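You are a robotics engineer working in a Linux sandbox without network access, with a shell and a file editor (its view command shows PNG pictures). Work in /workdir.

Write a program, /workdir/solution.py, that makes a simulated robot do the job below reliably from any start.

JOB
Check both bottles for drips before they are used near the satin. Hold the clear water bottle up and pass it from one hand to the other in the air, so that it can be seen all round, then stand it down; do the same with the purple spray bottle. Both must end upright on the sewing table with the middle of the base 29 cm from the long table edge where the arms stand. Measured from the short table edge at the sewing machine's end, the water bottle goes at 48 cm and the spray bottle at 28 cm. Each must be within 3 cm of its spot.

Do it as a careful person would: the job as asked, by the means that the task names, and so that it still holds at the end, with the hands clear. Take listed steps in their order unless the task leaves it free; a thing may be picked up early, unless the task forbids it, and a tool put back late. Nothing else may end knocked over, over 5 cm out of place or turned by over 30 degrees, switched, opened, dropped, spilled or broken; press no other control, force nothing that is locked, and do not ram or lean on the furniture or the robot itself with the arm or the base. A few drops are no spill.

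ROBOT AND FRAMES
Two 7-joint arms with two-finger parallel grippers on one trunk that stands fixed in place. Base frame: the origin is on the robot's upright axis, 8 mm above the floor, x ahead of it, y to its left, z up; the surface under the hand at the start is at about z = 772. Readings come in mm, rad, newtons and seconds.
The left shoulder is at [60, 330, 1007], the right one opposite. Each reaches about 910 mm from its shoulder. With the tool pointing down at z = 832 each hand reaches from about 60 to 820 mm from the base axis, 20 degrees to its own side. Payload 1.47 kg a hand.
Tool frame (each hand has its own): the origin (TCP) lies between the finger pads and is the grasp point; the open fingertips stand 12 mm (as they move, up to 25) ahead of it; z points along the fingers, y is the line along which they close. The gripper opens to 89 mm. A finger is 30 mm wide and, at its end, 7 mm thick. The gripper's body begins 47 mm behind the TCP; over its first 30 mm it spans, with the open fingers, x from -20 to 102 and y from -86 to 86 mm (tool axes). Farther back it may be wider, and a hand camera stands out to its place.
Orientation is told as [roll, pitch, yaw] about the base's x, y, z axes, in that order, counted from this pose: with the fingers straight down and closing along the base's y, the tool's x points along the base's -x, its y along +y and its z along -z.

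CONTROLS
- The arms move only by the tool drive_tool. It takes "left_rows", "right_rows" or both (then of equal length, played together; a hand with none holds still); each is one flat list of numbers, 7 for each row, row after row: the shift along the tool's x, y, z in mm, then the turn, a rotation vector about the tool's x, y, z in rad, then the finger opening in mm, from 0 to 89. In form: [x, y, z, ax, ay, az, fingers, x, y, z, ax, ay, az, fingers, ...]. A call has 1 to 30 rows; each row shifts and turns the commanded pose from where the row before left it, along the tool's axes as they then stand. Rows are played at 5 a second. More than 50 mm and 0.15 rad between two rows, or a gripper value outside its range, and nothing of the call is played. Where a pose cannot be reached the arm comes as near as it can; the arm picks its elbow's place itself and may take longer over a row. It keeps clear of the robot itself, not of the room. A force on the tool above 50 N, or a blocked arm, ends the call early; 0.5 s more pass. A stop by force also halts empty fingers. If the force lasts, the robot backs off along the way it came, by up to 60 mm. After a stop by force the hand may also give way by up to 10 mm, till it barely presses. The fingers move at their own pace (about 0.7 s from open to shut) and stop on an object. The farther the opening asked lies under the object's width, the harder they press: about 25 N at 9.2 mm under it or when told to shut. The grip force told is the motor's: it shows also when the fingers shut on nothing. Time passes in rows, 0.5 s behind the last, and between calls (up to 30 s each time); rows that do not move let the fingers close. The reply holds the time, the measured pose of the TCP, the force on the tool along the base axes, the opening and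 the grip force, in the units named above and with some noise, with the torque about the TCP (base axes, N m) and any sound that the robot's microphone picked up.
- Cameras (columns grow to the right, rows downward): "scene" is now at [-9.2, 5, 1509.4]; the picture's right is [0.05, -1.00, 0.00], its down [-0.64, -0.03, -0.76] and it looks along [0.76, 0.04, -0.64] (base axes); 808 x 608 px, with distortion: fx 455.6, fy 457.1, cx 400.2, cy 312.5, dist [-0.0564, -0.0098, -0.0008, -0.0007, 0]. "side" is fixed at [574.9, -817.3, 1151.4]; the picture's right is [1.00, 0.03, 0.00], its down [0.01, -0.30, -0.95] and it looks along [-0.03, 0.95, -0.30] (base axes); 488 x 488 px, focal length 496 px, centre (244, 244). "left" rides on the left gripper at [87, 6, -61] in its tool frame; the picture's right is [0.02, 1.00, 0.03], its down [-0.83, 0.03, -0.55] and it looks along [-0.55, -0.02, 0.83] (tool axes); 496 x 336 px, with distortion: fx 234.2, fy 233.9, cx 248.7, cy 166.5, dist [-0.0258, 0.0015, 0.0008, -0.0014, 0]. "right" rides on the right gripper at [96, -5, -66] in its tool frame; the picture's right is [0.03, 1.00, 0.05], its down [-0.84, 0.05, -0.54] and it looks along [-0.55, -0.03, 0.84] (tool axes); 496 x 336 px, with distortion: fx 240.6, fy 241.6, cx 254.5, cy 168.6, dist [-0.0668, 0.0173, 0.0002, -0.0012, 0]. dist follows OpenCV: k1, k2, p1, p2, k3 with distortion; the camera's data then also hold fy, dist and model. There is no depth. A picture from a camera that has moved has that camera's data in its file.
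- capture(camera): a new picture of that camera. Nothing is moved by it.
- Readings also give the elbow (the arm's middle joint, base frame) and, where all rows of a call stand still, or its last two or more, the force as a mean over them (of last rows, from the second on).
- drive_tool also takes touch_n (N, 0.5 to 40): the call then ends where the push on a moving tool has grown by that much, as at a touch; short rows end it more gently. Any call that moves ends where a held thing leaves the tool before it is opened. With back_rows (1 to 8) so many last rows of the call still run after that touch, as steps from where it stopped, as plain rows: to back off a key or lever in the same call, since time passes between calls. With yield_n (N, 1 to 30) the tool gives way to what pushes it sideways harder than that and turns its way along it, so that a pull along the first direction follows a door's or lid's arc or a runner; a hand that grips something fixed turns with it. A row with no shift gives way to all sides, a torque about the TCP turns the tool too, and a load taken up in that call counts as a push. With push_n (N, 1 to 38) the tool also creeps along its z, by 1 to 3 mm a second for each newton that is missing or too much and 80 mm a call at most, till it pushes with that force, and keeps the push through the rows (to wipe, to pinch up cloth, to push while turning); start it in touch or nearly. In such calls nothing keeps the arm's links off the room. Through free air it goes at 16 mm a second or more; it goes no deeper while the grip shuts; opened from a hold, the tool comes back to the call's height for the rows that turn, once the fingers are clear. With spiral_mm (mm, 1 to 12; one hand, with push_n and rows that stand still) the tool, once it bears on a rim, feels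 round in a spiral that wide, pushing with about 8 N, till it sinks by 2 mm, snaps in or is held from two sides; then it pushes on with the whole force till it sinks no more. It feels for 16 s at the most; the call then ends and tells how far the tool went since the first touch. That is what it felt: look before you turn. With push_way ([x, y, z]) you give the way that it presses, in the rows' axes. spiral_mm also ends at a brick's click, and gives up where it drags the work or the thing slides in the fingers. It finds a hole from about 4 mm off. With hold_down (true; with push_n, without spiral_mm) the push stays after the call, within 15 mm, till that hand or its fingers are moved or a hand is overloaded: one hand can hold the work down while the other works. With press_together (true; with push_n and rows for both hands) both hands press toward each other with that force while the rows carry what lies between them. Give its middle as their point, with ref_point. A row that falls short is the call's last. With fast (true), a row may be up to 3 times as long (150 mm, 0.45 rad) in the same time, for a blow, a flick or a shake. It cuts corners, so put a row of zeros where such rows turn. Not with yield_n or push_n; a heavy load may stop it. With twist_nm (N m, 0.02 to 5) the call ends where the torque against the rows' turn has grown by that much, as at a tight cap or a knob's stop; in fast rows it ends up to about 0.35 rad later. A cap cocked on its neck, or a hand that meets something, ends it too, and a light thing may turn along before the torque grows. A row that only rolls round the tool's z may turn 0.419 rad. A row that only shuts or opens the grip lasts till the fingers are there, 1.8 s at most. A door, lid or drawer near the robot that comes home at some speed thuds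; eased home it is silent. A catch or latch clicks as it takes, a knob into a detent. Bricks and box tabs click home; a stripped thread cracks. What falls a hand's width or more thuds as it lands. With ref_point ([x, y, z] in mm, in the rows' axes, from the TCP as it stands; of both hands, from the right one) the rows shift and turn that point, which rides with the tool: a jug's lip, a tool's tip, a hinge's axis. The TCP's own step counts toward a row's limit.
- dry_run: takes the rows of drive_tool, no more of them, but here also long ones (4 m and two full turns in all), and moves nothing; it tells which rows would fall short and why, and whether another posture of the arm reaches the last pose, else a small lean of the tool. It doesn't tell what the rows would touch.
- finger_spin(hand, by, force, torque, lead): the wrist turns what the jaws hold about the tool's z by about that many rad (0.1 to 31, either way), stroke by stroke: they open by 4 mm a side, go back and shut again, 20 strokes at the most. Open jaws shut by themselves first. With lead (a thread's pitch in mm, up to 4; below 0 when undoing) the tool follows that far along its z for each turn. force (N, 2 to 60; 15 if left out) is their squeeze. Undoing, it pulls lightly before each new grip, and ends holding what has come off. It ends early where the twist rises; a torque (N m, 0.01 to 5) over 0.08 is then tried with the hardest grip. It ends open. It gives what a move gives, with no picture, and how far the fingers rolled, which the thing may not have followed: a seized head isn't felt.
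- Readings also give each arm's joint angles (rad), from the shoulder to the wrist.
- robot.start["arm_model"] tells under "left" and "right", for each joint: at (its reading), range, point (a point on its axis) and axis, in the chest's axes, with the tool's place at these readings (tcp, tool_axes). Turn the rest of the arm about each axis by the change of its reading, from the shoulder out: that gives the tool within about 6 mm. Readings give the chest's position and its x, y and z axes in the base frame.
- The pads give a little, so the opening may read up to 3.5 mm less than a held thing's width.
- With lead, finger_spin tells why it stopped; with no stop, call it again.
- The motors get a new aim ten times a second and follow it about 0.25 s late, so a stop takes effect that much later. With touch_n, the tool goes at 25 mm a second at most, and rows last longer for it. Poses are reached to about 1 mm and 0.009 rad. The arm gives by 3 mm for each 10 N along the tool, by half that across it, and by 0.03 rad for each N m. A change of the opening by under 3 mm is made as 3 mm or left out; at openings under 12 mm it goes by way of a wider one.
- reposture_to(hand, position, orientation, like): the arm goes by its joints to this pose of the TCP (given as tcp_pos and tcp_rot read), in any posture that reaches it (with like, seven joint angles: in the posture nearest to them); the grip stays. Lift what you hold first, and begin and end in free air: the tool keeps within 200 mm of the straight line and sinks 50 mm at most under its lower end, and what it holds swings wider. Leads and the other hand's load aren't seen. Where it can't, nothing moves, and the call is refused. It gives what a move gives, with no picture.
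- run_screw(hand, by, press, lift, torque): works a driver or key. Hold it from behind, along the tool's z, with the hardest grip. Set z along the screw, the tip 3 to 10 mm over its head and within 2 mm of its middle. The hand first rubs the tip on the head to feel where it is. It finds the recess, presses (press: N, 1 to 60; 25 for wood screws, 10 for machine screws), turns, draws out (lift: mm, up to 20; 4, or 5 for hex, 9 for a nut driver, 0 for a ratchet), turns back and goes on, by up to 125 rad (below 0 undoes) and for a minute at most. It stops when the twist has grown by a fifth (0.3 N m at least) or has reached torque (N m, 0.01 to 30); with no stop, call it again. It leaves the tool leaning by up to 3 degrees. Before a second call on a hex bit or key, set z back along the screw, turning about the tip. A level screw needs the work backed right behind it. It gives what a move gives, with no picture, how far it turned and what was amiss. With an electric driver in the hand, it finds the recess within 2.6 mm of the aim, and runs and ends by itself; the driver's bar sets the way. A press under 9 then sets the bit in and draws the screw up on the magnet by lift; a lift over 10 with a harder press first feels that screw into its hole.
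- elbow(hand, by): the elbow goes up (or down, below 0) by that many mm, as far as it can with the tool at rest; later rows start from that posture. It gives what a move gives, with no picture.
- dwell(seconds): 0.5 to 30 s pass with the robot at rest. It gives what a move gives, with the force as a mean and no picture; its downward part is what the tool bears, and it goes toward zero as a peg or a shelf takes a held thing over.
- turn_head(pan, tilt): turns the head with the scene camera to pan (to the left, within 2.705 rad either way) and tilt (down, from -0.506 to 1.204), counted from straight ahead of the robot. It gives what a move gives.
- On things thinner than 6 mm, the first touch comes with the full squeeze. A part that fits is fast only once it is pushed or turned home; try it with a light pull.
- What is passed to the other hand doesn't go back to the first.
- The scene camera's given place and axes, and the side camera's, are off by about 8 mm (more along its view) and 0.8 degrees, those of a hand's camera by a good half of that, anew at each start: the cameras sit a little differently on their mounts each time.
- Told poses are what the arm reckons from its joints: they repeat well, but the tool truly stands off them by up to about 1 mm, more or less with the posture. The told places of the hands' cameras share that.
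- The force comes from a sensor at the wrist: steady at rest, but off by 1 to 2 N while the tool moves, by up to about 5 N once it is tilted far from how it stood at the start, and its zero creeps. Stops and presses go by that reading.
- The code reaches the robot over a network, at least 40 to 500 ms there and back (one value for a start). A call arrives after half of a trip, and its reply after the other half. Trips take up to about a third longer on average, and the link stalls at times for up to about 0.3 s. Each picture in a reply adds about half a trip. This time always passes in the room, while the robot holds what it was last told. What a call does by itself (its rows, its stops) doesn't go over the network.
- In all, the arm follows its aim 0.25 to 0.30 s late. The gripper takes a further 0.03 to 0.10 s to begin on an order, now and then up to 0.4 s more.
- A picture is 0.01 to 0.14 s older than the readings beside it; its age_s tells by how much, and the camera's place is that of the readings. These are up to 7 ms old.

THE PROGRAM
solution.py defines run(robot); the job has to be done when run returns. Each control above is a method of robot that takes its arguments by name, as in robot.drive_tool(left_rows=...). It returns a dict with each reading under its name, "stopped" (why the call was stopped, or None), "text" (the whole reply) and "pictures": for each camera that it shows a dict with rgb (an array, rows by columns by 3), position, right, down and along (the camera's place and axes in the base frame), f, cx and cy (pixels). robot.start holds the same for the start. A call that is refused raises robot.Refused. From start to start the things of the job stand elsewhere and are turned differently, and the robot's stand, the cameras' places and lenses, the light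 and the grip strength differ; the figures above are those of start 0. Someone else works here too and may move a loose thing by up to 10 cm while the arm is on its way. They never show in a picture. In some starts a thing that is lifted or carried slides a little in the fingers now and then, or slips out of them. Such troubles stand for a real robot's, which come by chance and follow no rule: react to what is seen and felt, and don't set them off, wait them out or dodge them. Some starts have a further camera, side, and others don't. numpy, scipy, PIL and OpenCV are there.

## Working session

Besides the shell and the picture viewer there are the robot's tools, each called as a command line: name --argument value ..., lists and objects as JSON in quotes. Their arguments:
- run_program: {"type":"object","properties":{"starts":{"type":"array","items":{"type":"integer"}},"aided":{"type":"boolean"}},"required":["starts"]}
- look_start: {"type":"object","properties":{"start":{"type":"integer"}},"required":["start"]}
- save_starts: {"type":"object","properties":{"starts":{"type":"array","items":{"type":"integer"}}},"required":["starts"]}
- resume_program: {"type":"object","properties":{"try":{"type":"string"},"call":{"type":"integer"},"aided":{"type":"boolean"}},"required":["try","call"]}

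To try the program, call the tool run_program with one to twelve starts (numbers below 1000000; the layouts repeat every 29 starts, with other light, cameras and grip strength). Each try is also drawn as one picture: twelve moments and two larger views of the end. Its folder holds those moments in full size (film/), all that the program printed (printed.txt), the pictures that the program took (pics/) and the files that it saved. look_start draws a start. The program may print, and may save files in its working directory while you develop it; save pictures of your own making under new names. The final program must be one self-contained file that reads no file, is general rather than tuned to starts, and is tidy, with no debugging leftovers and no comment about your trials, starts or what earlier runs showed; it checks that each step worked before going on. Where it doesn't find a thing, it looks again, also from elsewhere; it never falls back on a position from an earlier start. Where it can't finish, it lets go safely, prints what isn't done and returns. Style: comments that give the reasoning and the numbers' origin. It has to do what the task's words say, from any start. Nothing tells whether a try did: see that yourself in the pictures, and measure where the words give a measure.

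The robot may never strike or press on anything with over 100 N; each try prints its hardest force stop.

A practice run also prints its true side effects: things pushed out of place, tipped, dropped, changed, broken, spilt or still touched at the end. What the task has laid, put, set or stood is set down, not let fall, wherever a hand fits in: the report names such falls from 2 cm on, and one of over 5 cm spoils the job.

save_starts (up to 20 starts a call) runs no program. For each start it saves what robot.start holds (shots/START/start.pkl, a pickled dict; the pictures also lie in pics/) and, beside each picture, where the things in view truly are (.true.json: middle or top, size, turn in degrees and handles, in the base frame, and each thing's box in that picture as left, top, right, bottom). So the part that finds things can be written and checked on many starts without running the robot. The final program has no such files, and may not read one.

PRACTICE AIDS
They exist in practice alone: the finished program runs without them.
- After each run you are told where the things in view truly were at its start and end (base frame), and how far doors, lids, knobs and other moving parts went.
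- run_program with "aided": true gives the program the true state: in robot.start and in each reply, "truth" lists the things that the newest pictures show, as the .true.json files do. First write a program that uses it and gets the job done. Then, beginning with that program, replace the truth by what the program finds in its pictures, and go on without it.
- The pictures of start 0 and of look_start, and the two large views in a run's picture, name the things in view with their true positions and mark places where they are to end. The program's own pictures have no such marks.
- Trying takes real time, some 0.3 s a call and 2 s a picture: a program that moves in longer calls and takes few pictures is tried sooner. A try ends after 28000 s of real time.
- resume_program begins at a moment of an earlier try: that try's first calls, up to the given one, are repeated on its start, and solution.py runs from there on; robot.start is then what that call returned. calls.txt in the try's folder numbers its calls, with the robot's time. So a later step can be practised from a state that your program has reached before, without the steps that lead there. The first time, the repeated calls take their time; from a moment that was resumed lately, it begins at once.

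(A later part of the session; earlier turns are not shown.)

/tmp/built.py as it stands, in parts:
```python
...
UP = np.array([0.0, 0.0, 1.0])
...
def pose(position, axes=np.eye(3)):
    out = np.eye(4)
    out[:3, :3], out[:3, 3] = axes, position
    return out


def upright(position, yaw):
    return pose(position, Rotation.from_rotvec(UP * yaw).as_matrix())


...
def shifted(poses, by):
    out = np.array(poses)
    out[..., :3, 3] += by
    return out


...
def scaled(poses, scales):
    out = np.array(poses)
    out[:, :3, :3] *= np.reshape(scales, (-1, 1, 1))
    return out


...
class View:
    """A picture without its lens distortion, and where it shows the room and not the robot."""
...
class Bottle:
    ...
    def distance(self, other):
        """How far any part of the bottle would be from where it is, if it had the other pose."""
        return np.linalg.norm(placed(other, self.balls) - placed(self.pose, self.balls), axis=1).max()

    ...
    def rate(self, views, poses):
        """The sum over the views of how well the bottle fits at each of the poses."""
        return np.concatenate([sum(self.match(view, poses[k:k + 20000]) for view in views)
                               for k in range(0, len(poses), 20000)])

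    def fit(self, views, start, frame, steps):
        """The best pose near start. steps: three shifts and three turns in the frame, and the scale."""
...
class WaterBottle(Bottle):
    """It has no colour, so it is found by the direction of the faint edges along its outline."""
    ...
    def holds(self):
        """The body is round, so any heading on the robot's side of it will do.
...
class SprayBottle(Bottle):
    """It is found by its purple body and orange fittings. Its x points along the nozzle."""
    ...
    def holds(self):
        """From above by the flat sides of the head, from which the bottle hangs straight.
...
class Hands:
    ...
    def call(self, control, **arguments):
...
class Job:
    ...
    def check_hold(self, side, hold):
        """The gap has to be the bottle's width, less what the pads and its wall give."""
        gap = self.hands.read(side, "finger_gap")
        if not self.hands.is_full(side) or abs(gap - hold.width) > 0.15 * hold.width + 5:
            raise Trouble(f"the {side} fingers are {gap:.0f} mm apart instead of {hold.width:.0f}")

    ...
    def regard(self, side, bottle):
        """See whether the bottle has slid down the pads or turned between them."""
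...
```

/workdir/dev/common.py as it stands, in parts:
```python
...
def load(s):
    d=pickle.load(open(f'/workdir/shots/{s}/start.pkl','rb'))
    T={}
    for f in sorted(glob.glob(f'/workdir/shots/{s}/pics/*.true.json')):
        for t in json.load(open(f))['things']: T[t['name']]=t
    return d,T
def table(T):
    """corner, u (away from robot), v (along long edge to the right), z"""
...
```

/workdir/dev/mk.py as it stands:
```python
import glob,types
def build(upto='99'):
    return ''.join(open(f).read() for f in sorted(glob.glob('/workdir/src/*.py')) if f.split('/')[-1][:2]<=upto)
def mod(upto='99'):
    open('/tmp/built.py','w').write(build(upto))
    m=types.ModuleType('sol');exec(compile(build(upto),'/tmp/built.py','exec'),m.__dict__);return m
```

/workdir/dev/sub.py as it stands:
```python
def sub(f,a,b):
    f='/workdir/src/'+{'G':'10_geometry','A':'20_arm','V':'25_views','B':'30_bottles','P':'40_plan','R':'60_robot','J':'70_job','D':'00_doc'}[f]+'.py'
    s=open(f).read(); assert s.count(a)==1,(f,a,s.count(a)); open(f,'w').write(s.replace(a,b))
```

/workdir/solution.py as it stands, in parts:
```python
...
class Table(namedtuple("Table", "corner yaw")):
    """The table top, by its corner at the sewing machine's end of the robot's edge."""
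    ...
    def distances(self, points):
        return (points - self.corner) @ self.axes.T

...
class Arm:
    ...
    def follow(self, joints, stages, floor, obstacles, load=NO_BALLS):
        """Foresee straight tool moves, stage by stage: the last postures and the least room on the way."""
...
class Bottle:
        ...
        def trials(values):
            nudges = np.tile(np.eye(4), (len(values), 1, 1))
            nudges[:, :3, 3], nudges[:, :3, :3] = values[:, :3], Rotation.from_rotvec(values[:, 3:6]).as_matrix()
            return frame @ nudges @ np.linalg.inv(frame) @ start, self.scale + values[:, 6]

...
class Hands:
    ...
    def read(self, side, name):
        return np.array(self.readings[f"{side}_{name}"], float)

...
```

```bash
cd /workdir/dev && python - <<'E'
from sub import sub
sub('J','''        """See whether the bottle has slid down the pads or turned between them."""
        tool = self.hands.tool(side)
        bottle.pose = tool @ np.linalg.inv(self.holds[side].grip)
        pads = upright(tool[:3, 3], np.arctan2(-tool[0, 1], tool[1, 1]))
        seen = bottle.fit(self.place.views(), bottle.pose, pads, (0, 0, 3, 0, 0.03, 0, 0)).pose
        if bottle.distance(seen) > 9:  # less than that may be the cameras' error
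            bottle.pose = seen
            self.holds[side] = self.holds[side]._replace(grip=np.linalg.inv(seen) @ tool)
''','''        """See whether the bottle has slid down the pads or turned between them, and is still held."""
        tool, views = self.hands.tool(side), self.place.views()
        bottle.pose = tool @ np.linalg.inv(self.holds[side].grip)
        pads = upright(tool[:3, 3], np.arctan2(-tool[0, 1], tool[1, 1]))
        seen = max((bottle.fit(views, shifted(bottle.pose, -slide * UP), pads, (0, 0, 3, 0, 0.03, 0, 0))
                    for slide in (0, 7, 14, 21)), key=lambda sighting: sighting.rating)
        gain = seen.rating - bottle.rate(views, scaled(bottle.pose[None], bottle.scale))[0]
        if bottle.distance(seen.pose) > 9 and gain > 0.15:  # less than that may be the cameras' error
            bottle.pose = seen.pose
            self.holds[side] = self.holds[side]._replace(grip=np.linalg.inv(seen.pose) @ tool)
        self.hands.call("dwell", seconds=0.5)  # pictures come without readings
        self.check_hold(side, self.holds[side])
''')
sub('J','''        self.check_hold(give.side, give.hold)
        self.regard(give.side, bottle)
''','''        self.regard(give.side, bottle)
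''')
E
cat > treg3.py <<'E'
from mk import *;import pickle,glob,numpy as np,time
S=mod();np.set_printoptions(precision=1,suppress=True,linewidth=200,sign=' ')
for g in sorted(glob.glob('/tmp/reg_014*')):
  for i,e in enumerate(pickle.load(open(g,'rb'))):
    b=S.SprayBottle() if e['name'][0]=='s' else S.WaterBottle();b.scale=e['scale'];V=[S.View(c,p,e['body'],e['mounts'][c]) for c,p in e['pics']];t=e['tool'];P=e['P']
    fr=S.upright(t[:3,3],np.arctan2(-t[0,1],t[1,1]))
    o=[];t0=time.process_time()
    for dz,a in((0,0),(10,0),(20,0),(0,.1),(0,-.1),(12,.07)):
        Q=fr@S.pose((0,0,dz),S.Rotation.from_rotvec([0,a,0]).as_matrix())@np.linalg.inv(fr)@P
        q0=b.rate(V,S.scaled(Q[None],b.scale))[0];y=max((b.fit(V,S.shifted(Q,-s*S.UP),fr,(0,0,3,0,.03,0,0)) for s in(0,7,14,21)),key=lambda x:x.rating)
        b.pose=Q;acc=b.distance(y.pose)>9 and y.rating-q0>.15
        b.pose=P;o.append('%.2f>%.2f %s e%2.0f'%(q0,y.rating,'A' if acc else '-',b.distance(y.pose if acc else Q)))
    print(g[-8:-4],i,e['name'][0],round(e['width']),' | '.join(o),'%.1fs'%((time.process_time()-t0)/6))
E
python treg3.py
```

```text
1044 0 w 59 0.32>0.32 - e 0 | 0.02>0.32 A e 1 | -0.04>0.32 A e 1 | -0.06>0.34 A e 1 | -0.00>0.32 - e 9 | -0.06>0.34 A e 1 0.0s
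1044 1 w 59 0.35>0.42 - e 0 | 0.05>0.42 A e 3 | 0.16>0.42 A e 3 | 0.15>0.18 - e13 | 0.12>0.45 A e 4 | 0.01>0.43 A e 4 0.0s
1044 2 s 25 2.31>2.32 - e 0 | 2.18>2.32 - e10 | 1.93>2.32 A e 1 | 1.87>2.33 A e 1 | 1.78>2.32 A e 1 | 1.97>2.33 A e 1 0.2s
1044 3 s 53 2.70>2.70 - e 0 | 2.55>2.70 - e10 | 2.18>2.70 A e 0 | 2.41>2.70 A e 0 | 2.45>2.70 A e 0 | 2.39>2.70 A e 0 0.2s
1045 0 w 59 0.31>0.37 - e 0 | 0.10>0.37 A e 2 | 0.06>0.37 A e 2 | 0.03>0.37 A e 2 | 0.04>0.37 - e 9 | -0.02>0.36 A e 2 0.0s
1045 1 w 59 0.35>0.39 - e 0 | 0.12>0.39 A e 3 | 0.19>0.39 A e 3 | 0.09>0.40 A e 5 | 0.16>0.39 A e 3 | 0.19>0.40 A e 5 0.0s
1045 2 s 25 1.88>1.97 - e 0 | 1.85>1.94 - e10 | 1.52>1.95 A e 2 | 1.79>1.97 A e10 | 1.86>1.98 - e21 | 1.59>1.98 A e10 0.2s
1045 3 s 54 1.99>2.04 - e 0 | 1.86>2.05 A e14 | 1.66>2.06 A e15 | 2.03>2.05 - e16 | 1.86>2.04 A e14 | 1.85>2.05 A e15 0.3s
1045 4 s 26 1.80>1.81 - e 0 | 1.69>1.81 - e10 | 1.47>1.81 A e 3 | 1.62>1.81 A e 2 | 1.57>1.81 A e 2 | 1.51>1.81 A e 3 0.2s
1046 0 w 59 0.25>0.31 - e 0 | -0.02>0.31 - e10 | 0.11>0.31 A e 2 | -0.08>0.31 A e 2 | 0.01>0.31 - e 9 | -0.04>0.31 A e 2 0.0s
1046 1 w 59 0.22>0.26 - e 0 | -0.06>0.28 - e10 | 0.06>0.27 A e 5 | 0.19>0.22 - e13 | 0.08>0.26 A e 5 | 0.04>0.29 A e 5 0.0s
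1046 2 s 25 2.31>2.33 - e 0 | 1.96>2.33 A e 3 | 1.81>2.33 A e 3 | 1.82>2.33 A e 3 | 1.61>2.32 A e 3 | 1.80>2.32 A e 3 0.2s
1046 3 s 54 2.40>2.44 - e 0 | 2.16>2.44 A e 3 | 2.07>2.44 A e 3 | 2.10>2.44 A e 3 | 2.24>2.44 A e 3 | 2.05>2.44 A e 3 0.3s
1046 4 s 26 1.83>1.89 - e 0 | 1.66>1.89 A e 7 | 1.48>1.89 A e 7 | 1.60>1.89 A e 7 | 1.74>1.90 A e 8 | 1.48>1.90 A e 8 0.3s
1047 0 w 59 0.22>0.30 - e 0 | -0.04>0.29 A e 5 | 0.04>0.30 A e 5 | -0.05>0.30 A e 5 | -0.04>0.30 - e 9 | -0.13>0.29 A e 5 0.0s
1047 1 w 59 0.50>0.51 - e 0 | 0.16>0.51 A e 2 | 0.19>0.51 A e 2 | 0.14>0.51 A e 2 | 0.18>0.52 A e 1 | 0.11>0.51 A e 1 0.0s
1047 2 s 24 2.19>2.29 - e 0 | 2.11>2.28 A e 5 | 1.98>2.27 A e 5 | 1.75>2.34 A e 5 | 1.81>2.27 A e 5 | 1.89>2.30 A e 5 0.2s
1047 3 s 50 2.55>2.56 - e 0 | 2.50>2.59 - e10 | 1.99>2.59 A e 6 | 2.39>2.56 A e 1 | 2.36>2.59 A e 5 | 2.07>2.60 A e 6 0.2s
1048 0 w 59 0.38>0.42 - e 0 | 0.05>0.42 A e 3 | 0.09>0.42 A e 3 | -0.04>0.42 A e 5 | 0.19>0.42 - e 9 | -0.01>0.42 A e 5 0.0s
1048 1 w 59 0.43>0.51 - e 0 | 0.09>0.50 A e 4 | 0.24>0.50 A e 4 | 0.20>0.45 A e 3 | 0.17>0.50 A e 4 | 0.12>0.50 A e 4 0.0s
1048 2 s 23 1.95>1.96 - e 0 | 1.67>1.96 A e 1 | 1.45>1.96 A e 1 | 1.83>1.96 - e19 | 1.81>1.97 A e 5 | 1.52>1.96 A e 2 0.3s
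1048 3 s 49 2.41>2.43 - e 0 | 2.15>2.43 A e 3 | 1.88>2.43 A e 4 | 2.25>2.43 A e 4 | 2.27>2.44 A e 3 | 2.13>2.43 A e 3 0.3s
1049 0 w 59 0.34>0.41 - e 0 | 0.09>0.40 A e 2 | 0.14>0.40 A e 2 | 0.02>0.40 - e 9 | 0.14>0.40 A e 2 | 0.07>0.41 A e 1 0.0s
1049 1 w 59 0.45>0.57 - e 0 | 0.18>0.57 - e10 | 0.18>0.57 A e 3 | 0.23>0.57 A e 4 | 0.11>0.57 A e 3 | 0.10>0.57 A e 4 0.0s
1049 2 s 24 2.23>2.23 - e 0 | 2.15>2.23 - e10 | 2.02>2.23 A e 0 | 1.80>2.23 A e 1 | 1.57>2.23 A e 0 | 1.91>2.23 A e 1 0.2s
1049 3 s 51 1.10>1.18 - e 0 | 0.99>1.17 A e13 | 0.88>1.17 A e13 | 1.01>1.18 A e13 | 0.97>1.18 A e14 | 0.93>1.18 A e14 0.3s
1049 4 s 24 1.89>1.92 - e 0 | 1.79>1.92 - e10 | 1.60>1.92 A e 4 | 1.66>1.92 A e 4 | 1.80>1.92 - e19 | 1.64>1.92 A e 4 0.3s
1050 0 w 59 0.35>0.40 - e 0 | 0.05>0.40 A e 3 | 0.01>0.40 A e 2 | -0.01>0.39 A e 6 | 0.01>0.40 - e 9 | 0.04>0.40 A e 2 0.0s
1050 1 w 59 0.45>0.45 - e 0 | 0.12>0.46 A e 0 | 0.16>0.45 A e 1 | 0.20>0.45 A e 1 | 0.21>0.48 A e 1 | 0.19>0.47 A e 1 0.0s
1050 2 s 25 2.21>2.29 - e 0 | 2.25>2.29 - e10 | 1.89>2.29 A e 3 | 1.90>2.29 A e 3 | 1.59>2.29 A e 3 | 2.07>2.29 A e 3 0.3s
1050 3 s 53 2.37>2.37 - e 0 | 2.26>2.37 - e10 | 2.09>2.37 A e 1 | 2.22>2.37 - e16 | 2.15>2.38 A e 2 | 2.15>2.37 A e 1 0.3s
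1051 0 w 59 0.33>0.35 - e 0 | 0.02>0.35 A e 1 | 0.12>0.35 A e 1 | 0.01>0.35 - e 9 | 0.13>0.36 A e 2 | -0.02>0.36 A e 1 0.0s
1051 1 w 59 0.52>0.54 - e 0 | 0.13>0.55 A e 2 | 0.12>0.54 A e 2 | 0.18>0.54 A e 2 | 0.14>0.54 A e 2 | 0.14>0.54 A e 2 0.0s
1051 2 s 24 2.17>2.17 - e 0 | 2.13>2.17 - e10 | 2.06>2.18 - e20 | 1.76>2.20 A e 2 | 1.60>2.17 A e 4 | 1.92>2.19 A e 4 0.3s
1051 3 s 51 2.35>2.53 - e 0 | 2.15>2.52 A e 4 | 1.98>2.53 A e 4 | 2.14>2.52 A e 4 | 2.16>2.52 A e 5 | 2.07>2.51 A e 7 0.2s
1052 0 w 59 0.35>0.40 - e 0 | 0.06>0.40 - e10 | 0.10>0.40 A e 3 | -0.01>0.39 - e 9 | 0.01>0.40 A e 3 | -0.01>0.41 A e 3 0.0s
1052 1 w 59 0.48>0.49 - e 0 | 0.13>0.49 A e 1 | 0.28>0.49 A e 1 | 0.26>0.50 A e 2 | 0.12>0.49 A e 1 | 0.13>0.50 A e 2 0.0s
1052 2 s 23 2.36>2.38 - e 0 | 2.30>2.38 - e10 | 1.92>2.38 A e 2 | 1.93>2.39 A e 2 | 1.88>2.38 A e 2 | 2.05>2.39 A e 2 0.3s
1052 3 s 50 2.54>2.54 - e 0 | 2.43>2.54 - e10 | 2.05>2.54 A e 2 | 2.27>2.54 A e 2 | 2.35>2.57 A e 3 | 2.10>2.55 A e 1 0.3s
1053 0 w 59 0.31>0.38 - e 0 | 0.01>0.38 A e 2 | 0.09>0.38 A e 2 | -0.00>0.38 A e 2 | -0.04>0.41 - e 9 | 0.06>0.40 A e 3 0.0s
1053 1 w 59 0.29>0.37 - e 0 | 0.12>0.36 A e 4 | 0.20>0.36 A e 4 | 0.09>0.36 A e 4 | 0.16>0.30 - e13 | 0.09>0.37 A e 4 0.0s
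1053 2 s 31 0.32>0.43 - e 0 | 0.32>0.43 - e10 | 0.34>0.43 - e20 | 0.30>0.43 - e12 | 0.35>0.43 - e12 | 0.30>0.43 - e15 0.5s
1053 3 s 22 1.84>1.86 - e 0 | 1.60>1.86 A e21 | 1.40>1.86 A e20 | 1.84>1.86 - e18 | 1.76>1.86 - e18 | 1.50>1.86 A e21 0.3s
1053 4 s 47 1.98>2.04 - e 0 | 1.90>2.04 - e10 | 1.59>2.04 A e 4 | 1.73>2.04 A e 6 | 2.02>2.04 - e13 | 1.82>2.04 A e 7 0.3s
rt25 0 w 59 0.40>0.41 - e 0 | 0.06>0.41 A e 1 | 0.21>0.41 A e 1 | 0.03>0.41 - e 9 | 0.04>0.42 A e 2 | -0.07>0.42 A e 1 0.0s
rt25 1 w 59 0.40>0.40 - e 0 | 0.06>0.40 A e 0 | 0.28>0.40 - e20 | 0.18>0.40 A e 0 | 0.18>0.40 A e 1 | 0.04>0.42 A e 1 0.0s
rt25 2 s 23 1.65>1.66 - e 0 | 1.55>1.66 - e10 | 1.44>1.66 A e 4 | 1.58>1.66 - e18 | 1.61>1.66 - e18 | 1.45>1.66 A e 3 0.3s
rt25 3 s 48 2.22>2.30 - e 0 | 1.96>2.30 - e10 | 1.78>2.30 A e 4 | 2.04>2.31 A e 4 | 2.24>2.30 - e14 | 1.96>2.30 A e 2 0.3s
t736 0 w 59 0.40>0.45 - e 0 | 0.04>0.45 A e 1 | 0.17>0.45 A e 1 | 0.02>0.45 A e 1 | 0.04>0.46 A e 1 | -0.02>0.46 A e 1 0.1s
t736 1 w 59 0.37>0.40 - e 0 | 0.03>0.40 A e 1 | 0.14>0.40 A e 2 | 0.22>0.42 A e 3 | 0.12>0.40 A e 2 | 0.07>0.41 A e 3 0.0s
t736 2 s 24 2.15>2.26 - e 0 | 2.17>2.26 - e10 | 1.79>2.26 A e 4 | 1.84>2.26 A e 3 | 1.54>2.28 A e 4 | 2.06>2.28 A e 4 0.3s
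t736 3 s 52 2.34>2.65 - e 0 | 2.35>2.65 - e10 | 2.27>2.65 A e 6 | 2.32>2.64 A e 7 | 2.30>2.64 A e 6 | 2.22>2.65 A e 6 0.3s
```

```bash
cd /workdir && cat src/*.py > solution.py && python -m pyflakes solution.py; awk 'length>120{print FILENAME": "FNR": "length}' src/*.py; python - <<'E'
import ast,re,collections
s=open('/workdir/solution.py').read();t=ast.parse(s)
names=set()
for n in ast.walk(t):
    if isinstance(n,(ast.FunctionDef,ast.ClassDef)):names.add(n.name)
    if isinstance(n,ast.Assign):
        for x in n.targets:
            if isinstance(x,ast.Name) and x.id.isupper():names.add(x.id)
            if isinstance(x,ast.Attribute):names.add(x.attr)
for n in sorted(names):
    if len(re.findall(r'\b'+n+r'\b',s))<2:print('unused',n)
E
grep -n -i -E "start [0-9]|trial|earlier run|debug|truth|open\(" solution.py; wc -l solution.py
```

```text
src/40_plan.py: 39: 121
unused run
416:        trial = Table(np.array([*values[:2], table.height]), values[2] / 500)
417:        return [trial.distances(rim)[:, edge] for edge, rim in enumerate(rims)]
552:        def trials(values):
557:        values, rating = climb(lambda values: self.rate(views, scaled(*trials(values))), steps)
558:        return Sighting(rating, *(part[0] for part in trials(values[None])))
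1298 solution.py
python3.13: No module named pyflakes
```

```bash
cd /workdir/dev && python - <<'E'
from sub import sub
sub('P','''        lifted, lift_room = arm.follow(start[None], [shifted(hold.stand @ hold.grip, lift * UP)[None]], floor, obstacles)
''','''        raised = shifted(hold.stand @ hold.grip, lift * UP)
        lifted, lift_room = arm.follow(start[None], [raised[None]], floor, obstacles)
''')
sub('V','''        trial = Table(np.array([*values[:2], table.height]), values[2] / 500)
        return [trial.distances(rim)[:, edge] for edge, rim in enumerate(rims)]
''','''        return [table_at(values).distances(rim)[:, edge] for edge, rim in enumerate(rims)]
''')
sub('V','''    def misses(values):
        return [table_at''','''    def table_at(values):  # the turn is told as a shift 500 mm along an edge, to be of like size
        return Table(np.array([*values[:2], table.height]), values[2] / 500)

    def misses(values):
        return [table_at''')
sub('V','''        return None
    return Table(np.array([*values[:2], table.height]), values[2] / 500)
''','''        return None
    return table_at(values)
''')
sub('B','def trials(values)','def nudged(values)')
sub('B','scaled(*trials(values))','scaled(*nudged(values))')
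sub('B','in trials(values[None])','in nudged(values[None])')
E
cd .. && cat src/*.py > solution.py && awk 'length>120{print FILENAME": "FNR": "length}' solution.py; python - <<'E'
import symtable,builtins,ast
s=open('/workdir/solution.py').read();top=symtable.symtable(s,'s','exec')
g={x.get_name() for x in top.get_symbols() if x.is_assigned() or x.is_imported() or x.is_namespace()}
used=set()
def walk(t):
    for x in t.get_symbols():
        if x.is_referenced(): used.add(x.get_name())
        if x.is_global() and x.is_referenced() and x.get_name() not in g and not hasattr(builtins,x.get_name()):print('undefined',t.get_name(),x.get_name())
    for c in t.get_children():walk(c)
walk(top);print('unused globals',g-used)
for f in ast.walk(ast.parse(s)):
    if isinstance(f,ast.FunctionDef):
        st={n.id for n in ast.walk(f) if isinstance(n,ast.Name) and isinstance(n.ctx,ast.Store)}|{a.arg for a in f.args.args}
        ld={n.id for n in ast.walk(f) if isinstance(n,ast.Name) and isinstance(n.ctx,ast.Load)}
        if st-ld-{'_','self'}:print(f.name,st-ld-{'_','self'})
E
```

```text
unused globals {'run'}
sight {'others'}
match {'covered'}
```

```bash
cd /workdir/dev && python - <<'E'
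from sub import sub
sub('B','fittings, covered, orange = cover','fittings, _, orange = cover')
E
cd .. && cat src/*.py > solution.py && python -c "import solution" && md5sum solution.py
```

```text
ca7b09b3c868c7a0f565a91de38a0a0d  solution.py
```

run_program --starts '[2011,2012,2013,2014,2015,2016,2017,2018,2019,2020,2021,2022]'

```text
start 2011: the program ran to its end; ended at 187 s after 117 calls; force stops 0; side effects: none; picture: runs/015_start2011/film.png
truly, at the start (base frame, mm): water bottle middle [827.0, -92.0, 888.0], turned 86.0 degrees; table behind the tape measure top [574.0, -159.0, 787.0], turned 86.0 degrees; small spray bottle middle [413.0, 178.0, 909.0], turned 86.0 degrees; small spray bottle trigger middle [410.0, 145.0, 982.0], turned to -0.0 degrees (shut 0.0, open 20.0); upper satin facing middle [647.0, 117.0, 788.0], its own corners [[704.0, 31.0, 788.0], [716.0, 193.0, 788.0], [589.0, 202.0, 788.0], [577.0, 41.0, 788.0]], 100% lying open; lower satin facing middle [647.0, 115.0, 787.0], its own corners [[709.0, 25.0, 787.0], [722.0, 195.0, 787.0], [583.0, 205.0, 787.0], [570.0, 36.0, 787.0]], 100% lying open; lid middle [827.0, -92.0, 985.0], turned 86.0 degrees; tape measure middle [764.0, -219.0, 792.0], its own corners [[941.0, -484.0, 790.0], [843.0, -138.0, 787.0], [841.0, -137.0, 806.0], [928.0, -498.0, 788.0]], 79% lying open
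truly, at the end (base frame, mm): water bottle middle [555.0, -258.0, 888.0], turned 11.0 degrees; table behind the tape measure top [574.0, -159.0, 787.0], turned 86.0 degrees; small spray bottle middle [566.0, -66.0, 909.0], turned 75.0 degrees; lid middle [555.0, -258.0, 985.0], turned 11.0 degrees; small spray bottle trigger middle [558.0, -99.0, 982.0], turned to -0.0 degrees (shut 0.0, open 20.0)
truly, parts that move: small spray bottle trigger turns from 0 (shut) to 20 (open) degrees: -0 at the start, -0 to -0 on the way, -0 at the end
The water bottle was passed and is on its spot.
The spray bottle was passed and is on its spot.

start 2012: the program ran to its end; ended at 178 s after 117 calls; force stops 0; side effects: none; picture: runs/015_start2012/film.png
truly, at the start (base frame, mm): water bottle middle [776.0, 19.0, 876.0], turned 85.0 degrees; table behind the tape measure top [522.0, -47.0, 775.0], turned 85.0 degrees; small spray bottle middle [413.0, 64.0, 890.0], turned 85.0 degrees; small spray bottle trigger middle [410.0, 32.0, 959.0], turned to -0.0 degrees (shut 0.0, open 20.0); tape measure middle [712.0, -108.0, 780.0], its own corners [[887.0, -374.0, 778.0], [791.0, -28.0, 775.0], [789.0, -27.0, 794.0], [874.0, -388.0, 776.0]], 79% lying open; lid middle [776.0, 19.0, 973.0], turned 85.0 degrees; upper satin facing middle [596.0, 228.0, 776.0], its own corners [[653.0, 142.0, 776.0], [666.0, 304.0, 776.0], [539.0, 314.0, 776.0], [526.0, 153.0, 776.0]], 100% lying open; lower satin facing middle [596.0, 226.0, 775.0], its own corners [[658.0, 136.0, 775.0], [672.0, 306.0, 775.0], [533.0, 317.0, 775.0], [520.0, 148.0, 775.0]], 100% lying open; dark trimming middle [730.0, 23.0, 775.0], its own corners [[737.0, 11.0, 775.0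], [733.0, 38.0, 775.0], [721.0, 28.0, 775.0], [720.0, 16.0, 775.0]], 100% lying open
truly, at the end (base frame, mm): water bottle middle [499.0, -145.0, 876.0], turned 85.0 degrees; table behind the tape measure top [522.0, -47.0, 775.0], turned 85.0 degrees; small spray bottle middle [513.0, 50.0, 890.0], turned 60.0 degrees; lid middle [499.0, -145.0, 973.0], turned 85.0 degrees; small spray bottle trigger middle [498.0, 23.0, 959.0], turned to -0.0 degrees (shut 0.0, open 20.0)
truly, parts that move: small spray bottle trigger turns from 0 (shut) to 20 (open) degrees: -0 at the start, -0 to -0 on the way, -0 at the end; presser foot slides from 0 (shut) to 8 (open) mm: 0 at the start, 0 to 0 on the way, 0 at the end; presser foot lever turns from 0 (shut) to 50 (open) degrees: 0 at the start, 0 to 0 on the way, 0 at the end
The water bottle was passed and is on its spot.
The spray bottle was passed and is on its spot.

start 2013: the program ran to its end; ended at 341 s after 178 calls; force stops 0; side effects: none; picture: runs/015_start2013/film.png
truly, at the start (base frame, mm): water bottle middle [803.0, 83.0, 888.0], turned 93.0 degrees; table behind the tape measure top [561.0, -15.0, 787.0], turned 93.0 degrees; small spray bottle middle [423.0, 135.0, 894.0], turned 93.0 degrees; small spray bottle trigger middle [424.0, 106.0, 959.0], turned to -0.0 degrees (shut 0.0, open 20.0); upper satin facing middle [598.0, 267.0, 788.0], its own corners [[666.0, 189.0, 788.0], [657.0, 351.0, 788.0], [529.0, 345.0, 788.0], [538.0, 183.0, 788.0]], 100% lying open; lower satin facing middle [598.0, 265.0, 787.0], its own corners [[672.0, 184.0, 787.0], [662.0, 354.0, 787.0], [524.0, 347.0, 787.0], [532.0, 177.0, 787.0]], 100% lying open; lid middle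 [803.0, 83.0, 985.0], turned 93.0 degrees; tape measure middle [757.0, -51.0, 792.0], its own corners [[965.0, -291.0, 790.0], [825.0, 39.0, 787.0], [823.0, 40.0, 806.0], [955.0, -307.0, 788.0]], 79% lying open; dark trimming middle [758.0, 81.0, 787.0], its own corners [[766.0, 70.0, 787.0], [759.0, 97.0, 787.0], [748.0, 85.0, 787.0], [748.0, 73.0, 787.0]], 100% lying open; glitter trimming middle [806.0, 140.0, 788.0], its own corners [[818.0, 113.0, 787.0], [836.0, 154.0, 787.0], [780.0, 160.0, 787.0], [780.0, 130.0, 787.0]], 100% lying open
truly, at the end (base frame, mm): water bottle middle [551.0, -113.0, 888.0], turned 75.0 degrees; table behind the tape measure top [561.0, -15.0, 787.0], turned 93.0 degrees; small spray bottle middle [545.0, 90.0, 894.0], turned -120.0 degrees; lid middle [551.0, -113.0, 985.0], turned 75.0 degrees; small spray bottle trigger middle [560.0, 116.0, 959.0], turned to -0.0 degrees (shut 0.0, open 20.0); upper satin facing middle [598.0, 267.0, 788.0], its own corners [[666.0, 189.0, 788.0], [657.0, 351.0, 788.0], [529.0, 345.0, 788.0], [538.0, 183.0, 788.0]], 100% lying open; lower satin facing middle [598.0, 265.0, 787.0], its own corners [[672.0, 184.0, 787.0], [662.0, 354.0, 787.0], [524.0, 347.0, 787.0], [532.0, 177.0, 787.0]], 100% lying open
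truly, parts that move: small spray bottle trigger turns from 0 (shut) to 20 (open) degrees: -0 at the start, -0 to -0 on the way, -0 at the end; handwheel turns from 0 (shut) to 360 (open) degrees: 0 at the start, 0 to 0 on the way, 0 at the end; presser foot slides from 0 (shut) to 8 (open) mm: 0 at the start, 0 to 0 on the way, 0 at the end; presser foot lever turns from 0 (shut) to 50 (open) degrees: 0 at the start, 0 to 0 on the way, 0 at the end
With the spray bottle: the left hand stopped in row 2 (left hand): the held thing left the tool; the commanded pose is now the measured one.
With the spray bottle: the left hand stopped in row 5 (left hand): the held thing left the tool; the commanded pose is now the measured one.
The water bottle was passed and is on its spot.
The spray bottle was passed and is on its spot.

start 2014: the program ran to its end; ended at 165 s after 112 calls; force stops 0; side effects: none; picture: runs/015_start2014/film.png
truly, at the start (base frame, mm): water bottle middle [770.0, 113.0, 877.0], turned 95.0 degrees; table behind the tape measure top [531.0, 6.0, 776.0], turned 95.0 degrees; small spray bottle middle [305.0, 132.0, 893.0], turned 95.0 degrees; small spray bottle trigger middle [308.0, 100.0, 963.0], turned to -0.0 degrees (shut 0.0, open 20.0); upper satin facing middle [558.0, 289.0, 777.0], its own corners [[629.0, 214.0, 777.0], [614.0, 375.0, 777.0], [487.0, 364.0, 777.0], [501.0, 203.0, 777.0]], 100% lying open; lower satin facing middle [558.0, 287.0, 776.0], its own corners [[635.0, 209.0, 776.0], [619.0, 378.0, 776.0], [481.0, 366.0, 776.0], [496.0, 197.0, 776.0]], 100% lying open; lid middle [770.0, 113.0, 974.0], turned 95.0 degrees
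truly, at the end (base frame, mm): water bottle middle [527.0, -92.0, 877.0], turned 105.0 degrees; table behind the tape measure top [531.0, 6.0, 776.0], turned 95.0 degrees; small spray bottle middle [506.0, 100.0, 893.0], turned 60.0 degrees; lid middle [527.0, -92.0, 974.0], turned 105.0 degrees; small spray bottle trigger middle [490.0, 72.0, 963.0], turned to -0.0 degrees (shut 0.0, open 20.0); upper satin facing middle [558.0, 289.0, 777.0], its own corners [[629.0, 214.0, 777.0], [614.0, 375.0, 777.0], [487.0, 364.0, 777.0], [501.0, 203.0, 777.0]], 100% lying open; lower satin facing middle [558.0, 287.0, 776.0], its own corners [[635.0, 209.0, 776.0], [619.0, 378.0, 776.0], [481.0, 366.0, 776.0], [496.0, 197.0, 776.0]], 100% lying open
truly, parts that move: small spray bottle trigger turns from 0 (shut) to 20 (open) degrees: -0 at the start, -0 to -0 on the way, -0 at the end; presser foot lever turns from 0 (shut) to 50 (open) degrees: 0 at the start, 0 to 0 on the way, 0 at the end
The water bottle was passed and is on its spot.
The spray bottle was passed and is on its spot.

start 2015: the program ran to its end; ended at 521 s after 262 calls; force stops 2, the hardest at 60 N; side effects: water bottle tipped; linen spray tipped; linen spray was dropped, not set down; small spray bottle was let fall 33 cm into its place; picture: runs/015_start2015/film.png
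truly, at the start (base frame, mm): water bottle middle [816.0, -54.0, 878.0], turned 84.0 degrees; table behind the tape measure top [561.0, -114.0, 777.0], turned 84.0 degrees; small spray bottle middle [458.0, 160.0, 893.0], turned 84.0 degrees; small spray bottle trigger middle [454.0, 129.0, 964.0], turned to -0.0 degrees (shut 0.0, open 20.0); upper satin facing middle [641.0, 159.0, 778.0], its own corners [[697.0, 72.0, 778.0], [712.0, 233.0, 778.0], [586.0, 247.0, 778.0], [569.0, 86.0, 778.0]], 100% lying open; lower satin facing middle [641.0, 158.0, 777.0], its own corners [[701.0, 66.0, 777.0], [719.0, 235.0, 777.0], [580.0, 249.0, 777.0], [563.0, 80.0, 777.0]], 100% lying open; tape measure middle [750.0, -180.0, 782.0], its own corners [[919.0, -449.0, 780.0], [831.0, -100.0, 777.0], [829.0, -100.0, 796.0], [906.0, -463.0, 778.0]], 79% lying open; lid middle [816.0, -54.0, 975.0], turned 84.0 degrees
truly, at the end (base frame, mm): water bottle middle [419.0, -393.0, 808.0], turned 103.0 degrees; table behind the tape measure top [561.0, -114.0, 777.0], turned 84.0 degrees; small spray bottle middle [547.0, -214.0, 800.0], turned 23.0 degrees; small spray bottle trigger middle [491.0, -162.0, 793.0], turned to -0.0 degrees (shut 0.0, open 20.0); lid middle [324.0, -415.0, 808.0], turned 103.0 degrees
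truly, parts that move: small spray bottle trigger turns from 0 (shut) to 20 (open) degrees: -0 at the start, -0 to -0 on the way, -0 at the end; presser foot lever turns from 0 (shut) to 50 (open) degrees: 0 at the start, 0 to 0 on the way, 0 at the end
With the spray bottle: the right hand stopped in row 6 (right hand): the held thing left the tool; the commanded pose is now the measured one.
With the spray bottle: the right hand stopped in row 11 (right hand): the held thing left the tool; the commanded pose is now the measured one.
With the spray bottle: the right hand stopped in row 6 (right hand): the held thing left the tool; the commanded pose is now the measured one.
With the spray bottle: no way was found to reach it.
With the spray bottle: no way was found to reach it.
With the spray bottle: it is no longer seen where it was.
On the way to a look: the left hand stopped in row 11 (right hand): the force on the tool passed its limit at 52 N (the readings are from after the stop) (hand on the other arm); the commanded pose is now the measured one.
On the way to a look: the left hand stopped in row 18 (right hand): the force on the tool passed its limit at 60 N (the readings are from after the stop) (hand on the other arm); the commanded pose is now the measured one.
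On the way to a look: the right hand did not reach its pose.
Not done: the water bottle was not found.
Not done: the spray bottle is lying on its side.

start 2016: the program ran to its end; ended at 214 s after 125 calls; force stops 0; side effects: none; picture: runs/015_start2016/film.png
truly, at the start (base frame, mm): water bottle middle [748.0, 57.0, 891.0], turned 92.0 degrees; table behind the tape measure top [504.0, -38.0, 790.0], turned 92.0 degrees; small spray bottle middle [350.0, 288.0, 901.0], turned 92.0 degrees; small spray bottle trigger middle [351.0, 258.0, 968.0], turned to -0.0 degrees (shut 0.0, open 20.0); upper satin facing middle [545.0, 244.0, 791.0], its own corners [[612.0, 165.0, 791.0], [604.0, 327.0, 791.0], [477.0, 322.0, 791.0], [484.0, 160.0, 791.0]], 100% lying open; lower satin facing middle [545.0, 242.0, 790.0], its own corners [[617.0, 159.0, 790.0], [610.0, 329.0, 790.0], [471.0, 324.0, 790.0], [478.0, 154.0, 790.0]], 100% lying open; glitter sleeve piece middle [705.0, -437.0, 791.0], its own corners [[852.0, -695.0, 793.0], [826.0, -474.0, 791.0], [558.0, -267.0, 791.0], [552.0, -422.0, 792.0]], 100% lying open; glitter edged snippet middle [750.0, -355.0, 790.0], its own corners [[755.0, -384.0, 790.0], [776.0, -344.0, 790.0], [724.0, -348.0, 790.0], [736.0, -378.0, 790.0]], 100% lying open; black crepe offcut middle [586.0, -529.0, 790.0], its own corners [[693.0, -519.0, 790.0], [663.0, -458.0, 790.0], [541.0, -426.0, 790.0], [511.0, -663.0, 790.0]], 100% lying open; tape measure middle [700.0, -77.0, 795.0], its own corners [[906.0, -319.0, 793.0], [769.0, 13.0, 790.0], [767.0, 14.0, 809.0], [895.0, -335.0, 791.0]], 79% lying open; lid middle [748.0, 57.0, 988.0], turned 92.0 degrees
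truly, at the end (base frame, mm): water bottle middle [494.0, -138.0, 891.0], turned 106.0 degrees; table behind the tape measure top [504.0, -38.0, 790.0], turned 92.0 degrees; small spray bottle middle [491.0, 64.0, 901.0], turned 180.0 degrees; lid middle [494.0, -138.0, 988.0], turned 106.0 degrees; small spray bottle trigger middle [522.0, 64.0, 968.0], turned to -0.0 degrees (shut 0.0, open 20.0); upper satin facing middle [545.0, 244.0, 791.0], its own corners [[612.0, 165.0, 791.0], [604.0, 327.0, 791.0], [477.0, 322.0, 791.0], [484.0, 160.0, 791.0]], 100% lying open; lower satin facing middle [545.0, 242.0, 790.0], its own corners [[617.0, 159.0, 790.0], [610.0, 329.0, 790.0], [471.0, 324.0, 790.0], [478.0, 154.0, 790.0]], 100% lying open
truly, parts that move: small spray bottle trigger turns from 0 (shut) to 20 (open) degrees: -0 at the start, -0 to -0 on the way, -0 at the end; presser foot lever turns from 0 (shut) to 50 (open) degrees: 0 at the start, 0 to 0 on the way, 0 at the end; presser foot slides from 0 (shut) to 8 (open) mm: 0 at the start, 0 to 0 on the way, 0 at the end
The water bottle was passed and is on its spot.
The spray bottle was passed and is on its spot.

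start 2017: the program ran to its end; ended at 193 s after 122 calls; force stops 0; side effects: none; picture: runs/015_start2017/film.png
truly, at the start (base frame, mm): water bottle middle [845.0, 31.0, 875.0], turned 88.0 degrees; table behind the tape measure top [595.0, -46.0, 774.0], turned 88.0 degrees; small spray bottle middle [457.0, 294.0, 892.0], turned 88.0 degrees; small spray bottle trigger middle [456.0, 262.0, 963.0], turned to -0.0 degrees (shut 0.0, open 20.0); upper satin facing middle [657.0, 232.0, 775.0], its own corners [[718.0, 148.0, 775.0], [723.0, 310.0, 775.0], [596.0, 315.0, 775.0], [590.0, 153.0, 775.0]], 100% lying open; lower satin facing middle [657.0, 230.0, 774.0], its own corners [[723.0, 142.0, 774.0], [729.0, 312.0, 774.0], [590.0, 318.0, 774.0], [584.0, 148.0, 774.0]], 100% lying open
truly, at the end (base frame, mm): water bottle middle [580.0, -142.0, 875.0], turned 12.0 degrees; table behind the tape measure top [595.0, -46.0, 774.0], turned 88.0 degrees; small spray bottle middle [589.0, 57.0, 892.0], turned 150.0 degrees; lid middle [580.0, -142.0, 972.0], turned 12.0 degrees; small spray bottle trigger middle [617.0, 40.0, 963.0], turned to -0.0 degrees (shut 0.0, open 20.0)
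truly, parts that move: small spray bottle trigger turns from 0 (shut) to 20 (open) degrees: -0 at the start, -0 to -0 on the way, -0 at the end; presser foot lever turns from 0 (shut) to 50 (open) degrees: 0 at the start, 0 to 0 on the way, 0 at the end
The water bottle was passed and is on its spot.
The spray bottle was passed and is on its spot.

start 2018: the program ran to its end; ended at 182 s after 113 calls; force stops 0; side effects: none; picture: runs/015_start2018/film.png
truly, at the start (base frame, mm): water bottle middle [812.0, 78.0, 874.0], turned 85.0 degrees; table behind the tape measure top [558.0, 16.0, 772.0], turned 85.0 degrees; small spray bottle middle [532.0, 116.0, 887.0], turned 85.0 degrees; small spray bottle trigger middle [529.0, 84.0, 957.0], turned to -0.0 degrees (shut 0.0, open 20.0); upper satin facing middle [635.0, 290.0, 773.0], its own corners [[692.0, 203.0, 773.0], [706.0, 364.0, 773.0], [579.0, 376.0, 773.0], [564.0, 215.0, 773.0]], 100% lying open; lower satin facing middle [636.0, 288.0, 773.0], its own corners [[696.0, 197.0, 773.0], [712.0, 366.0, 773.0], [574.0, 379.0, 773.0], [558.0, 210.0, 773.0]], 100% lying open; lid middle [812.0, 78.0, 971.0], turned 85.0 degrees; tape measure middle [747.0, -48.0, 778.0], its own corners [[919.0, -316.0, 775.0], [827.0, 32.0, 773.0], [825.0, 32.0, 791.0], [906.0, -330.0, 774.0]], 79% lying open; glitter sleeve piece middle [704.0, -407.0, 774.0], its own corners [[816.0, -681.0, 775.0], [819.0, -459.0, 773.0], [581.0, -218.0, 773.0], [555.0, -370.0, 775.0]], 100% lying open
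truly, at the end (base frame, mm): water bottle middle [535.0, -81.0, 874.0], turned 80.0 degrees; table behind the tape measure top [558.0, 16.0, 772.0], turned 85.0 degrees; small spray bottle middle [552.0, 110.0, 887.0], turned 75.0 degrees; lid middle [535.0, -81.0, 971.0], turned 80.0 degrees; small spray bottle trigger middle [544.0, 80.0, 957.0], turned to -0.0 degrees (shut 0.0, open 20.0)
truly, parts that move: small spray bottle trigger turns from 0 (shut) to 20 (open) degrees: -0 at the start, -0 to -0 on the way, -0 at the end; presser foot lever turns from 0 (shut) to 50 (open) degrees: 0 at the start, 0 to 0 on the way, 0 at the end
The water bottle was passed and is on its spot.
The spray bottle was passed and is on its spot.

start 2019: the program ran to its end; ended at 209 s after 118 calls; force stops 0; side effects: none; picture: runs/015_start2019/film.png
truly, at the start (base frame, mm): water bottle middle [796.0, 78.0, 876.0], turned 93.0 degrees; table behind the tape measure top [553.0, -21.0, 774.0], turned 93.0 degrees; small spray bottle middle [367.0, 135.0, 889.0], turned 93.0 degrees; small spray bottle trigger middle [368.0, 104.0, 958.0], turned to -0.0 degrees (shut 0.0, open 20.0); upper satin facing middle [590.0, 262.0, 775.0], its own corners [[658.0, 184.0, 775.0], [649.0, 346.0, 775.0], [522.0, 339.0, 775.0], [531.0, 178.0, 775.0]], 100% lying open; lower satin facing middle [591.0, 260.0, 775.0], its own corners [[664.0, 178.0, 775.0], [655.0, 348.0, 775.0], [516.0, 341.0, 775.0], [525.0, 172.0, 775.0]], 100% lying open; lid middle [796.0, 78.0, 973.0], turned 93.0 degrees; dark trimming middle [750.0, 76.0, 775.0], its own corners [[758.0, 65.0, 775.0], [751.0, 91.0, 775.0], [741.0, 80.0, 775.0], [741.0, 67.0, 775.0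]], 100% lying open; tape measure middle [749.0, -57.0, 780.0], its own corners [[958.0, -297.0, 777.0], [817.0, 34.0, 774.0], [815.0, 34.0, 793.0], [947.0, -313.0, 776.0]], 79% lying open; glitter trimming middle [798.0, 135.0, 776.0], its own corners [[811.0, 107.0, 775.0], [829.0, 148.0, 775.0], [772.0, 154.0, 775.0], [772.0, 124.0, 775.0]], 100% lying open
truly, at the end (base frame, mm): water bottle middle [545.0, -119.0, 876.0], turned 73.0 degrees; table behind the tape measure top [553.0, -21.0, 774.0], turned 93.0 degrees; small spray bottle middle [534.0, 70.0, 889.0], turned 90.0 degrees; lid middle [545.0, -119.0, 973.0], turned 73.0 degrees; small spray bottle trigger middle [534.0, 39.0, 958.0], turned to -0.0 degrees (shut 0.0, open 20.0); upper satin facing middle [590.0, 262.0, 775.0], its own corners [[658.0, 184.0, 775.0], [649.0, 346.0, 775.0], [522.0, 339.0, 775.0], [531.0, 178.0, 775.0]], 100% lying open
truly, parts that move: small spray bottle trigger turns from 0 (shut) to 20 (open) degrees: -0 at the start, -0 to -0 on the way, -0 at the end; handwheel turns from 0 (shut) to 360 (open) degrees: 0 at the start, 0 to 0 on the way, 0 at the end; presser foot slides from 0 (shut) to 8 (open) mm: 0 at the start, 0 to 0 on the way, 0 at the end; presser foot lever turns from 0 (shut) to 50 (open) degrees: 0 at the start, 0 to 0 on the way, 0 at the end
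The water bottle was passed and is on its spot.
The spray bottle was passed and is on its spot.

start 2020: the program ran to its end; ended at 196 s after 122 calls; force stops 0; side effects: none; picture: runs/015_start2020/film.png
truly, at the start (base frame, mm): water bottle middle [850.0, -47.0, 880.0], turned 84.0 degrees; table behind the tape measure top [595.0, -106.0, 779.0], turned 84.0 degrees; small spray bottle middle [527.0, 232.0, 894.0], turned 84.0 degrees; small spray bottle trigger middle [524.0, 201.0, 964.0], turned to -0.0 degrees (shut 0.0, open 20.0); lid middle [850.0, -47.0, 977.0], turned 84.0 degrees; tape measure middle [783.0, -173.0, 784.0], its own corners [[951.0, -443.0, 782.0], [864.0, -94.0, 779.0], [862.0, -93.0, 798.0], [938.0, -457.0, 780.0]], 79% lying open; upper satin facing middle [676.0, 167.0, 780.0], its own corners [[731.0, 79.0, 780.0], [748.0, 240.0, 780.0], [621.0, 254.0, 780.0], [604.0, 93.0, 780.0]], 100% lying open; lower satin facing middle [676.0, 165.0, 779.0], its own corners [[736.0, 73.0, 779.0], [754.0, 242.0, 779.0], [616.0, 257.0, 779.0], [597.0, 88.0, 779.0]], 100% lying open
truly, at the end (base frame, mm): water bottle middle [572.0, -201.0, 880.0], turned 19.0 degrees; table behind the tape measure top [595.0, -106.0, 779.0], turned 84.0 degrees; small spray bottle middle [601.0, -8.0, 894.0], turned 135.0 degrees; lid middle [572.0, -201.0, 977.0], turned 19.0 degrees; small spray bottle trigger middle [623.0, -30.0, 964.0], turned to -0.0 degrees (shut 0.0, open 20.0)
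truly, parts that move: small spray bottle trigger turns from 0 (shut) to 20 (open) degrees: -0 at the start, -0 to -0 on the way, -0 at the end; presser foot lever turns from 0 (shut) to 50 (open) degrees: 0 at the start, 0 to 0 on the way, 0 at the end
The water bottle was passed and is on its spot.
The spray bottle was passed and is on its spot.

start 2021: the program ran to its end; ended at 379 s after 218 calls; force stops 0; side effects: none; picture: runs/015_start2021/film.png
truly, at the start (base frame, mm): water bottle middle [818.0, -84.0, 885.0], turned 89.0 degrees; table behind the tape measure top [569.0, -164.0, 783.0], turned 89.0 degrees; small spray bottle middle [512.0, 134.0, 892.0], turned 89.0 degrees; small spray bottle trigger middle [511.0, 104.0, 957.0], turned to -0.0 degrees (shut 0.0, open 20.0); upper satin facing middle [627.0, 115.0, 784.0], its own corners [[689.0, 32.0, 784.0], [692.0, 194.0, 784.0], [565.0, 197.0, 784.0], [561.0, 36.0, 784.0]], 100% lying open; lower satin facing middle [627.0, 113.0, 784.0], its own corners [[695.0, 26.0, 784.0], [698.0, 197.0, 784.0], [559.0, 200.0, 784.0], [555.0, 30.0, 784.0]], 100% lying open; lid middle [818.0, -84.0, 982.0], turned 89.0 degrees; tape measure middle [763.0, -214.0, 789.0], its own corners [[952.0, -469.0, 787.0], [837.0, -129.0, 784.0], [835.0, -128.0, 803.0], [941.0, -484.0, 785.0]], 79% lying open; dark trimming middle [773.0, -82.0, 784.0], its own corners [[780.0, -94.0, 784.0], [775.0, -67.0, 784.0], [764.0, -78.0, 784.0], [763.0, -90.0, 784.0]], 100% lying open
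truly, at the end (base frame, mm): water bottle middle [555.0, -260.0, 885.0], turned 2.0 degrees; table behind the tape measure top [569.0, -164.0, 783.0], turned 89.0 degrees; small spray bottle middle [558.0, -68.0, 892.0], turned 75.0 degrees; lid middle [555.0, -260.0, 982.0], turned 2.0 degrees; small spray bottle trigger middle [550.0, -97.0, 957.0], turned to -0.0 degrees (shut 0.0, open 20.0)
truly, parts that move: small spray bottle trigger turns from 0 (shut) to 20 (open) degrees: -0 at the start, -0 to -0 on the way, -0 at the end; handwheel turns from 0 (shut) to 360 (open) degrees: 0 at the start, 0 to 0 on the way, 0 at the end; presser foot lever turns from 0 (shut) to 50 (open) degrees: 0 at the start, 0 to 0 on the way, 0 at the end
With the spray bottle: the right hand stopped in row 6 (right hand): the held thing left the tool; the commanded pose is now the measured one.
With the spray bottle: the right hand stopped in row 6 (right hand): the held thing left the tool; the commanded pose is now the measured one.
With the spray bottle: the right hand stopped in row 5 (right hand): the held thing left the tool; the commanded pose is now the measured one.
The water bottle was passed and is on its spot.
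The spray bottle was passed and is on its spot.

start 2022: the program ran to its end; ended at 215 s after 120 calls; force stops 0; side effects: none; picture: runs/015_start2022/film.png
truly, at the start (base frame, mm): water bottle middle [745.0, 105.0, 872.0], turned 92.0 degrees; table behind the tape measure top [500.0, 11.0, 771.0], turned 92.0 degrees; small spray bottle middle [300.0, 156.0, 889.0], turned 92.0 degrees; small spray bottle trigger middle [301.0, 123.0, 961.0], turned to -0.0 degrees (shut 0.0, open 20.0); upper satin facing middle [543.0, 293.0, 772.0], its own corners [[609.0, 214.0, 772.0], [603.0, 376.0, 772.0], [476.0, 372.0, 772.0], [481.0, 210.0, 772.0]], 100% lying open; lower satin facing middle [543.0, 291.0, 771.0], its own corners [[615.0, 208.0, 771.0], [609.0, 378.0, 771.0], [470.0, 374.0, 771.0], [476.0, 204.0, 771.0]], 100% lying open; lid middle [745.0, 105.0, 969.0], turned 92.0 degrees; tape measure middle [696.0, -29.0, 776.0], its own corners [[899.0, -273.0, 774.0], [765.0, 61.0, 771.0], [763.0, 61.0, 790.0], [888.0, -288.0, 772.0]], 79% lying open; dark trimming middle [699.0, 104.0, 771.0], its own corners [[707.0, 93.0, 771.0], [700.0, 119.0, 771.0], [689.0, 108.0, 771.0], [689.0, 96.0, 771.0]], 100% lying open; glitter sleeve piece middle [698.0, -389.0, 772.0], its own corners [[843.0, -648.0, 774.0], [819.0, -427.0, 772.0], [552.0, -218.0, 772.0], [545.0, -372.0, 773.0]], 100% lying open; glitter edged snippet middle [744.0, -307.0, 771.0], its own corners [[748.0, -337.0, 771.0], [769.0, -296.0, 771.0], [717.0, -300.0, 771.0], [729.0, -331.0, 771.0]], 100% lying open; glitter trimming middle [748.0, 162.0, 772.0], its own corners [[760.0, 135.0, 771.0], [779.0, 175.0, 771.0], [722.0, 182.0, 771.0], [722.0, 152.0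, 771.0]], 100% lying open
truly, at the end (base frame, mm): water bottle middle [487.0, -86.0, 872.0], turned 73.0 degrees; table behind the tape measure top [500.0, 11.0, 771.0], turned 92.0 degrees; small spray bottle middle [478.0, 104.0, 889.0], turned 60.0 degrees; lid middle [487.0, -86.0, 969.0], turned 73.0 degrees; small spray bottle trigger middle [462.0, 76.0, 961.0], turned to -0.0 degrees (shut 0.0, open 20.0); upper satin facing middle [543.0, 293.0, 772.0], its own corners [[609.0, 214.0, 772.0], [603.0, 376.0, 772.0], [476.0, 372.0, 772.0], [481.0, 210.0, 772.0]], 100% lying open; lower satin facing middle [543.0, 291.0, 771.0], its own corners [[615.0, 208.0, 771.0], [609.0, 378.0, 771.0], [470.0, 374.0, 771.0], [476.0, 204.0, 771.0]], 100% lying open
truly, parts that move: small spray bottle trigger turns from 0 (shut) to 20 (open) degrees: -0 at the start, -0 to -0 on the way, -0 at the end; handwheel turns from 0 (shut) to 360 (open) degrees: 0 at the start, 0 to 0 on the way, 0 at the end; presser foot lever turns from 0 (shut) to 50 (open) degrees: 0 at the start, 0 to 0 on the way, 0 at the end
The water bottle was passed and is on its spot.
The spray bottle was passed and is on its spot.
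```

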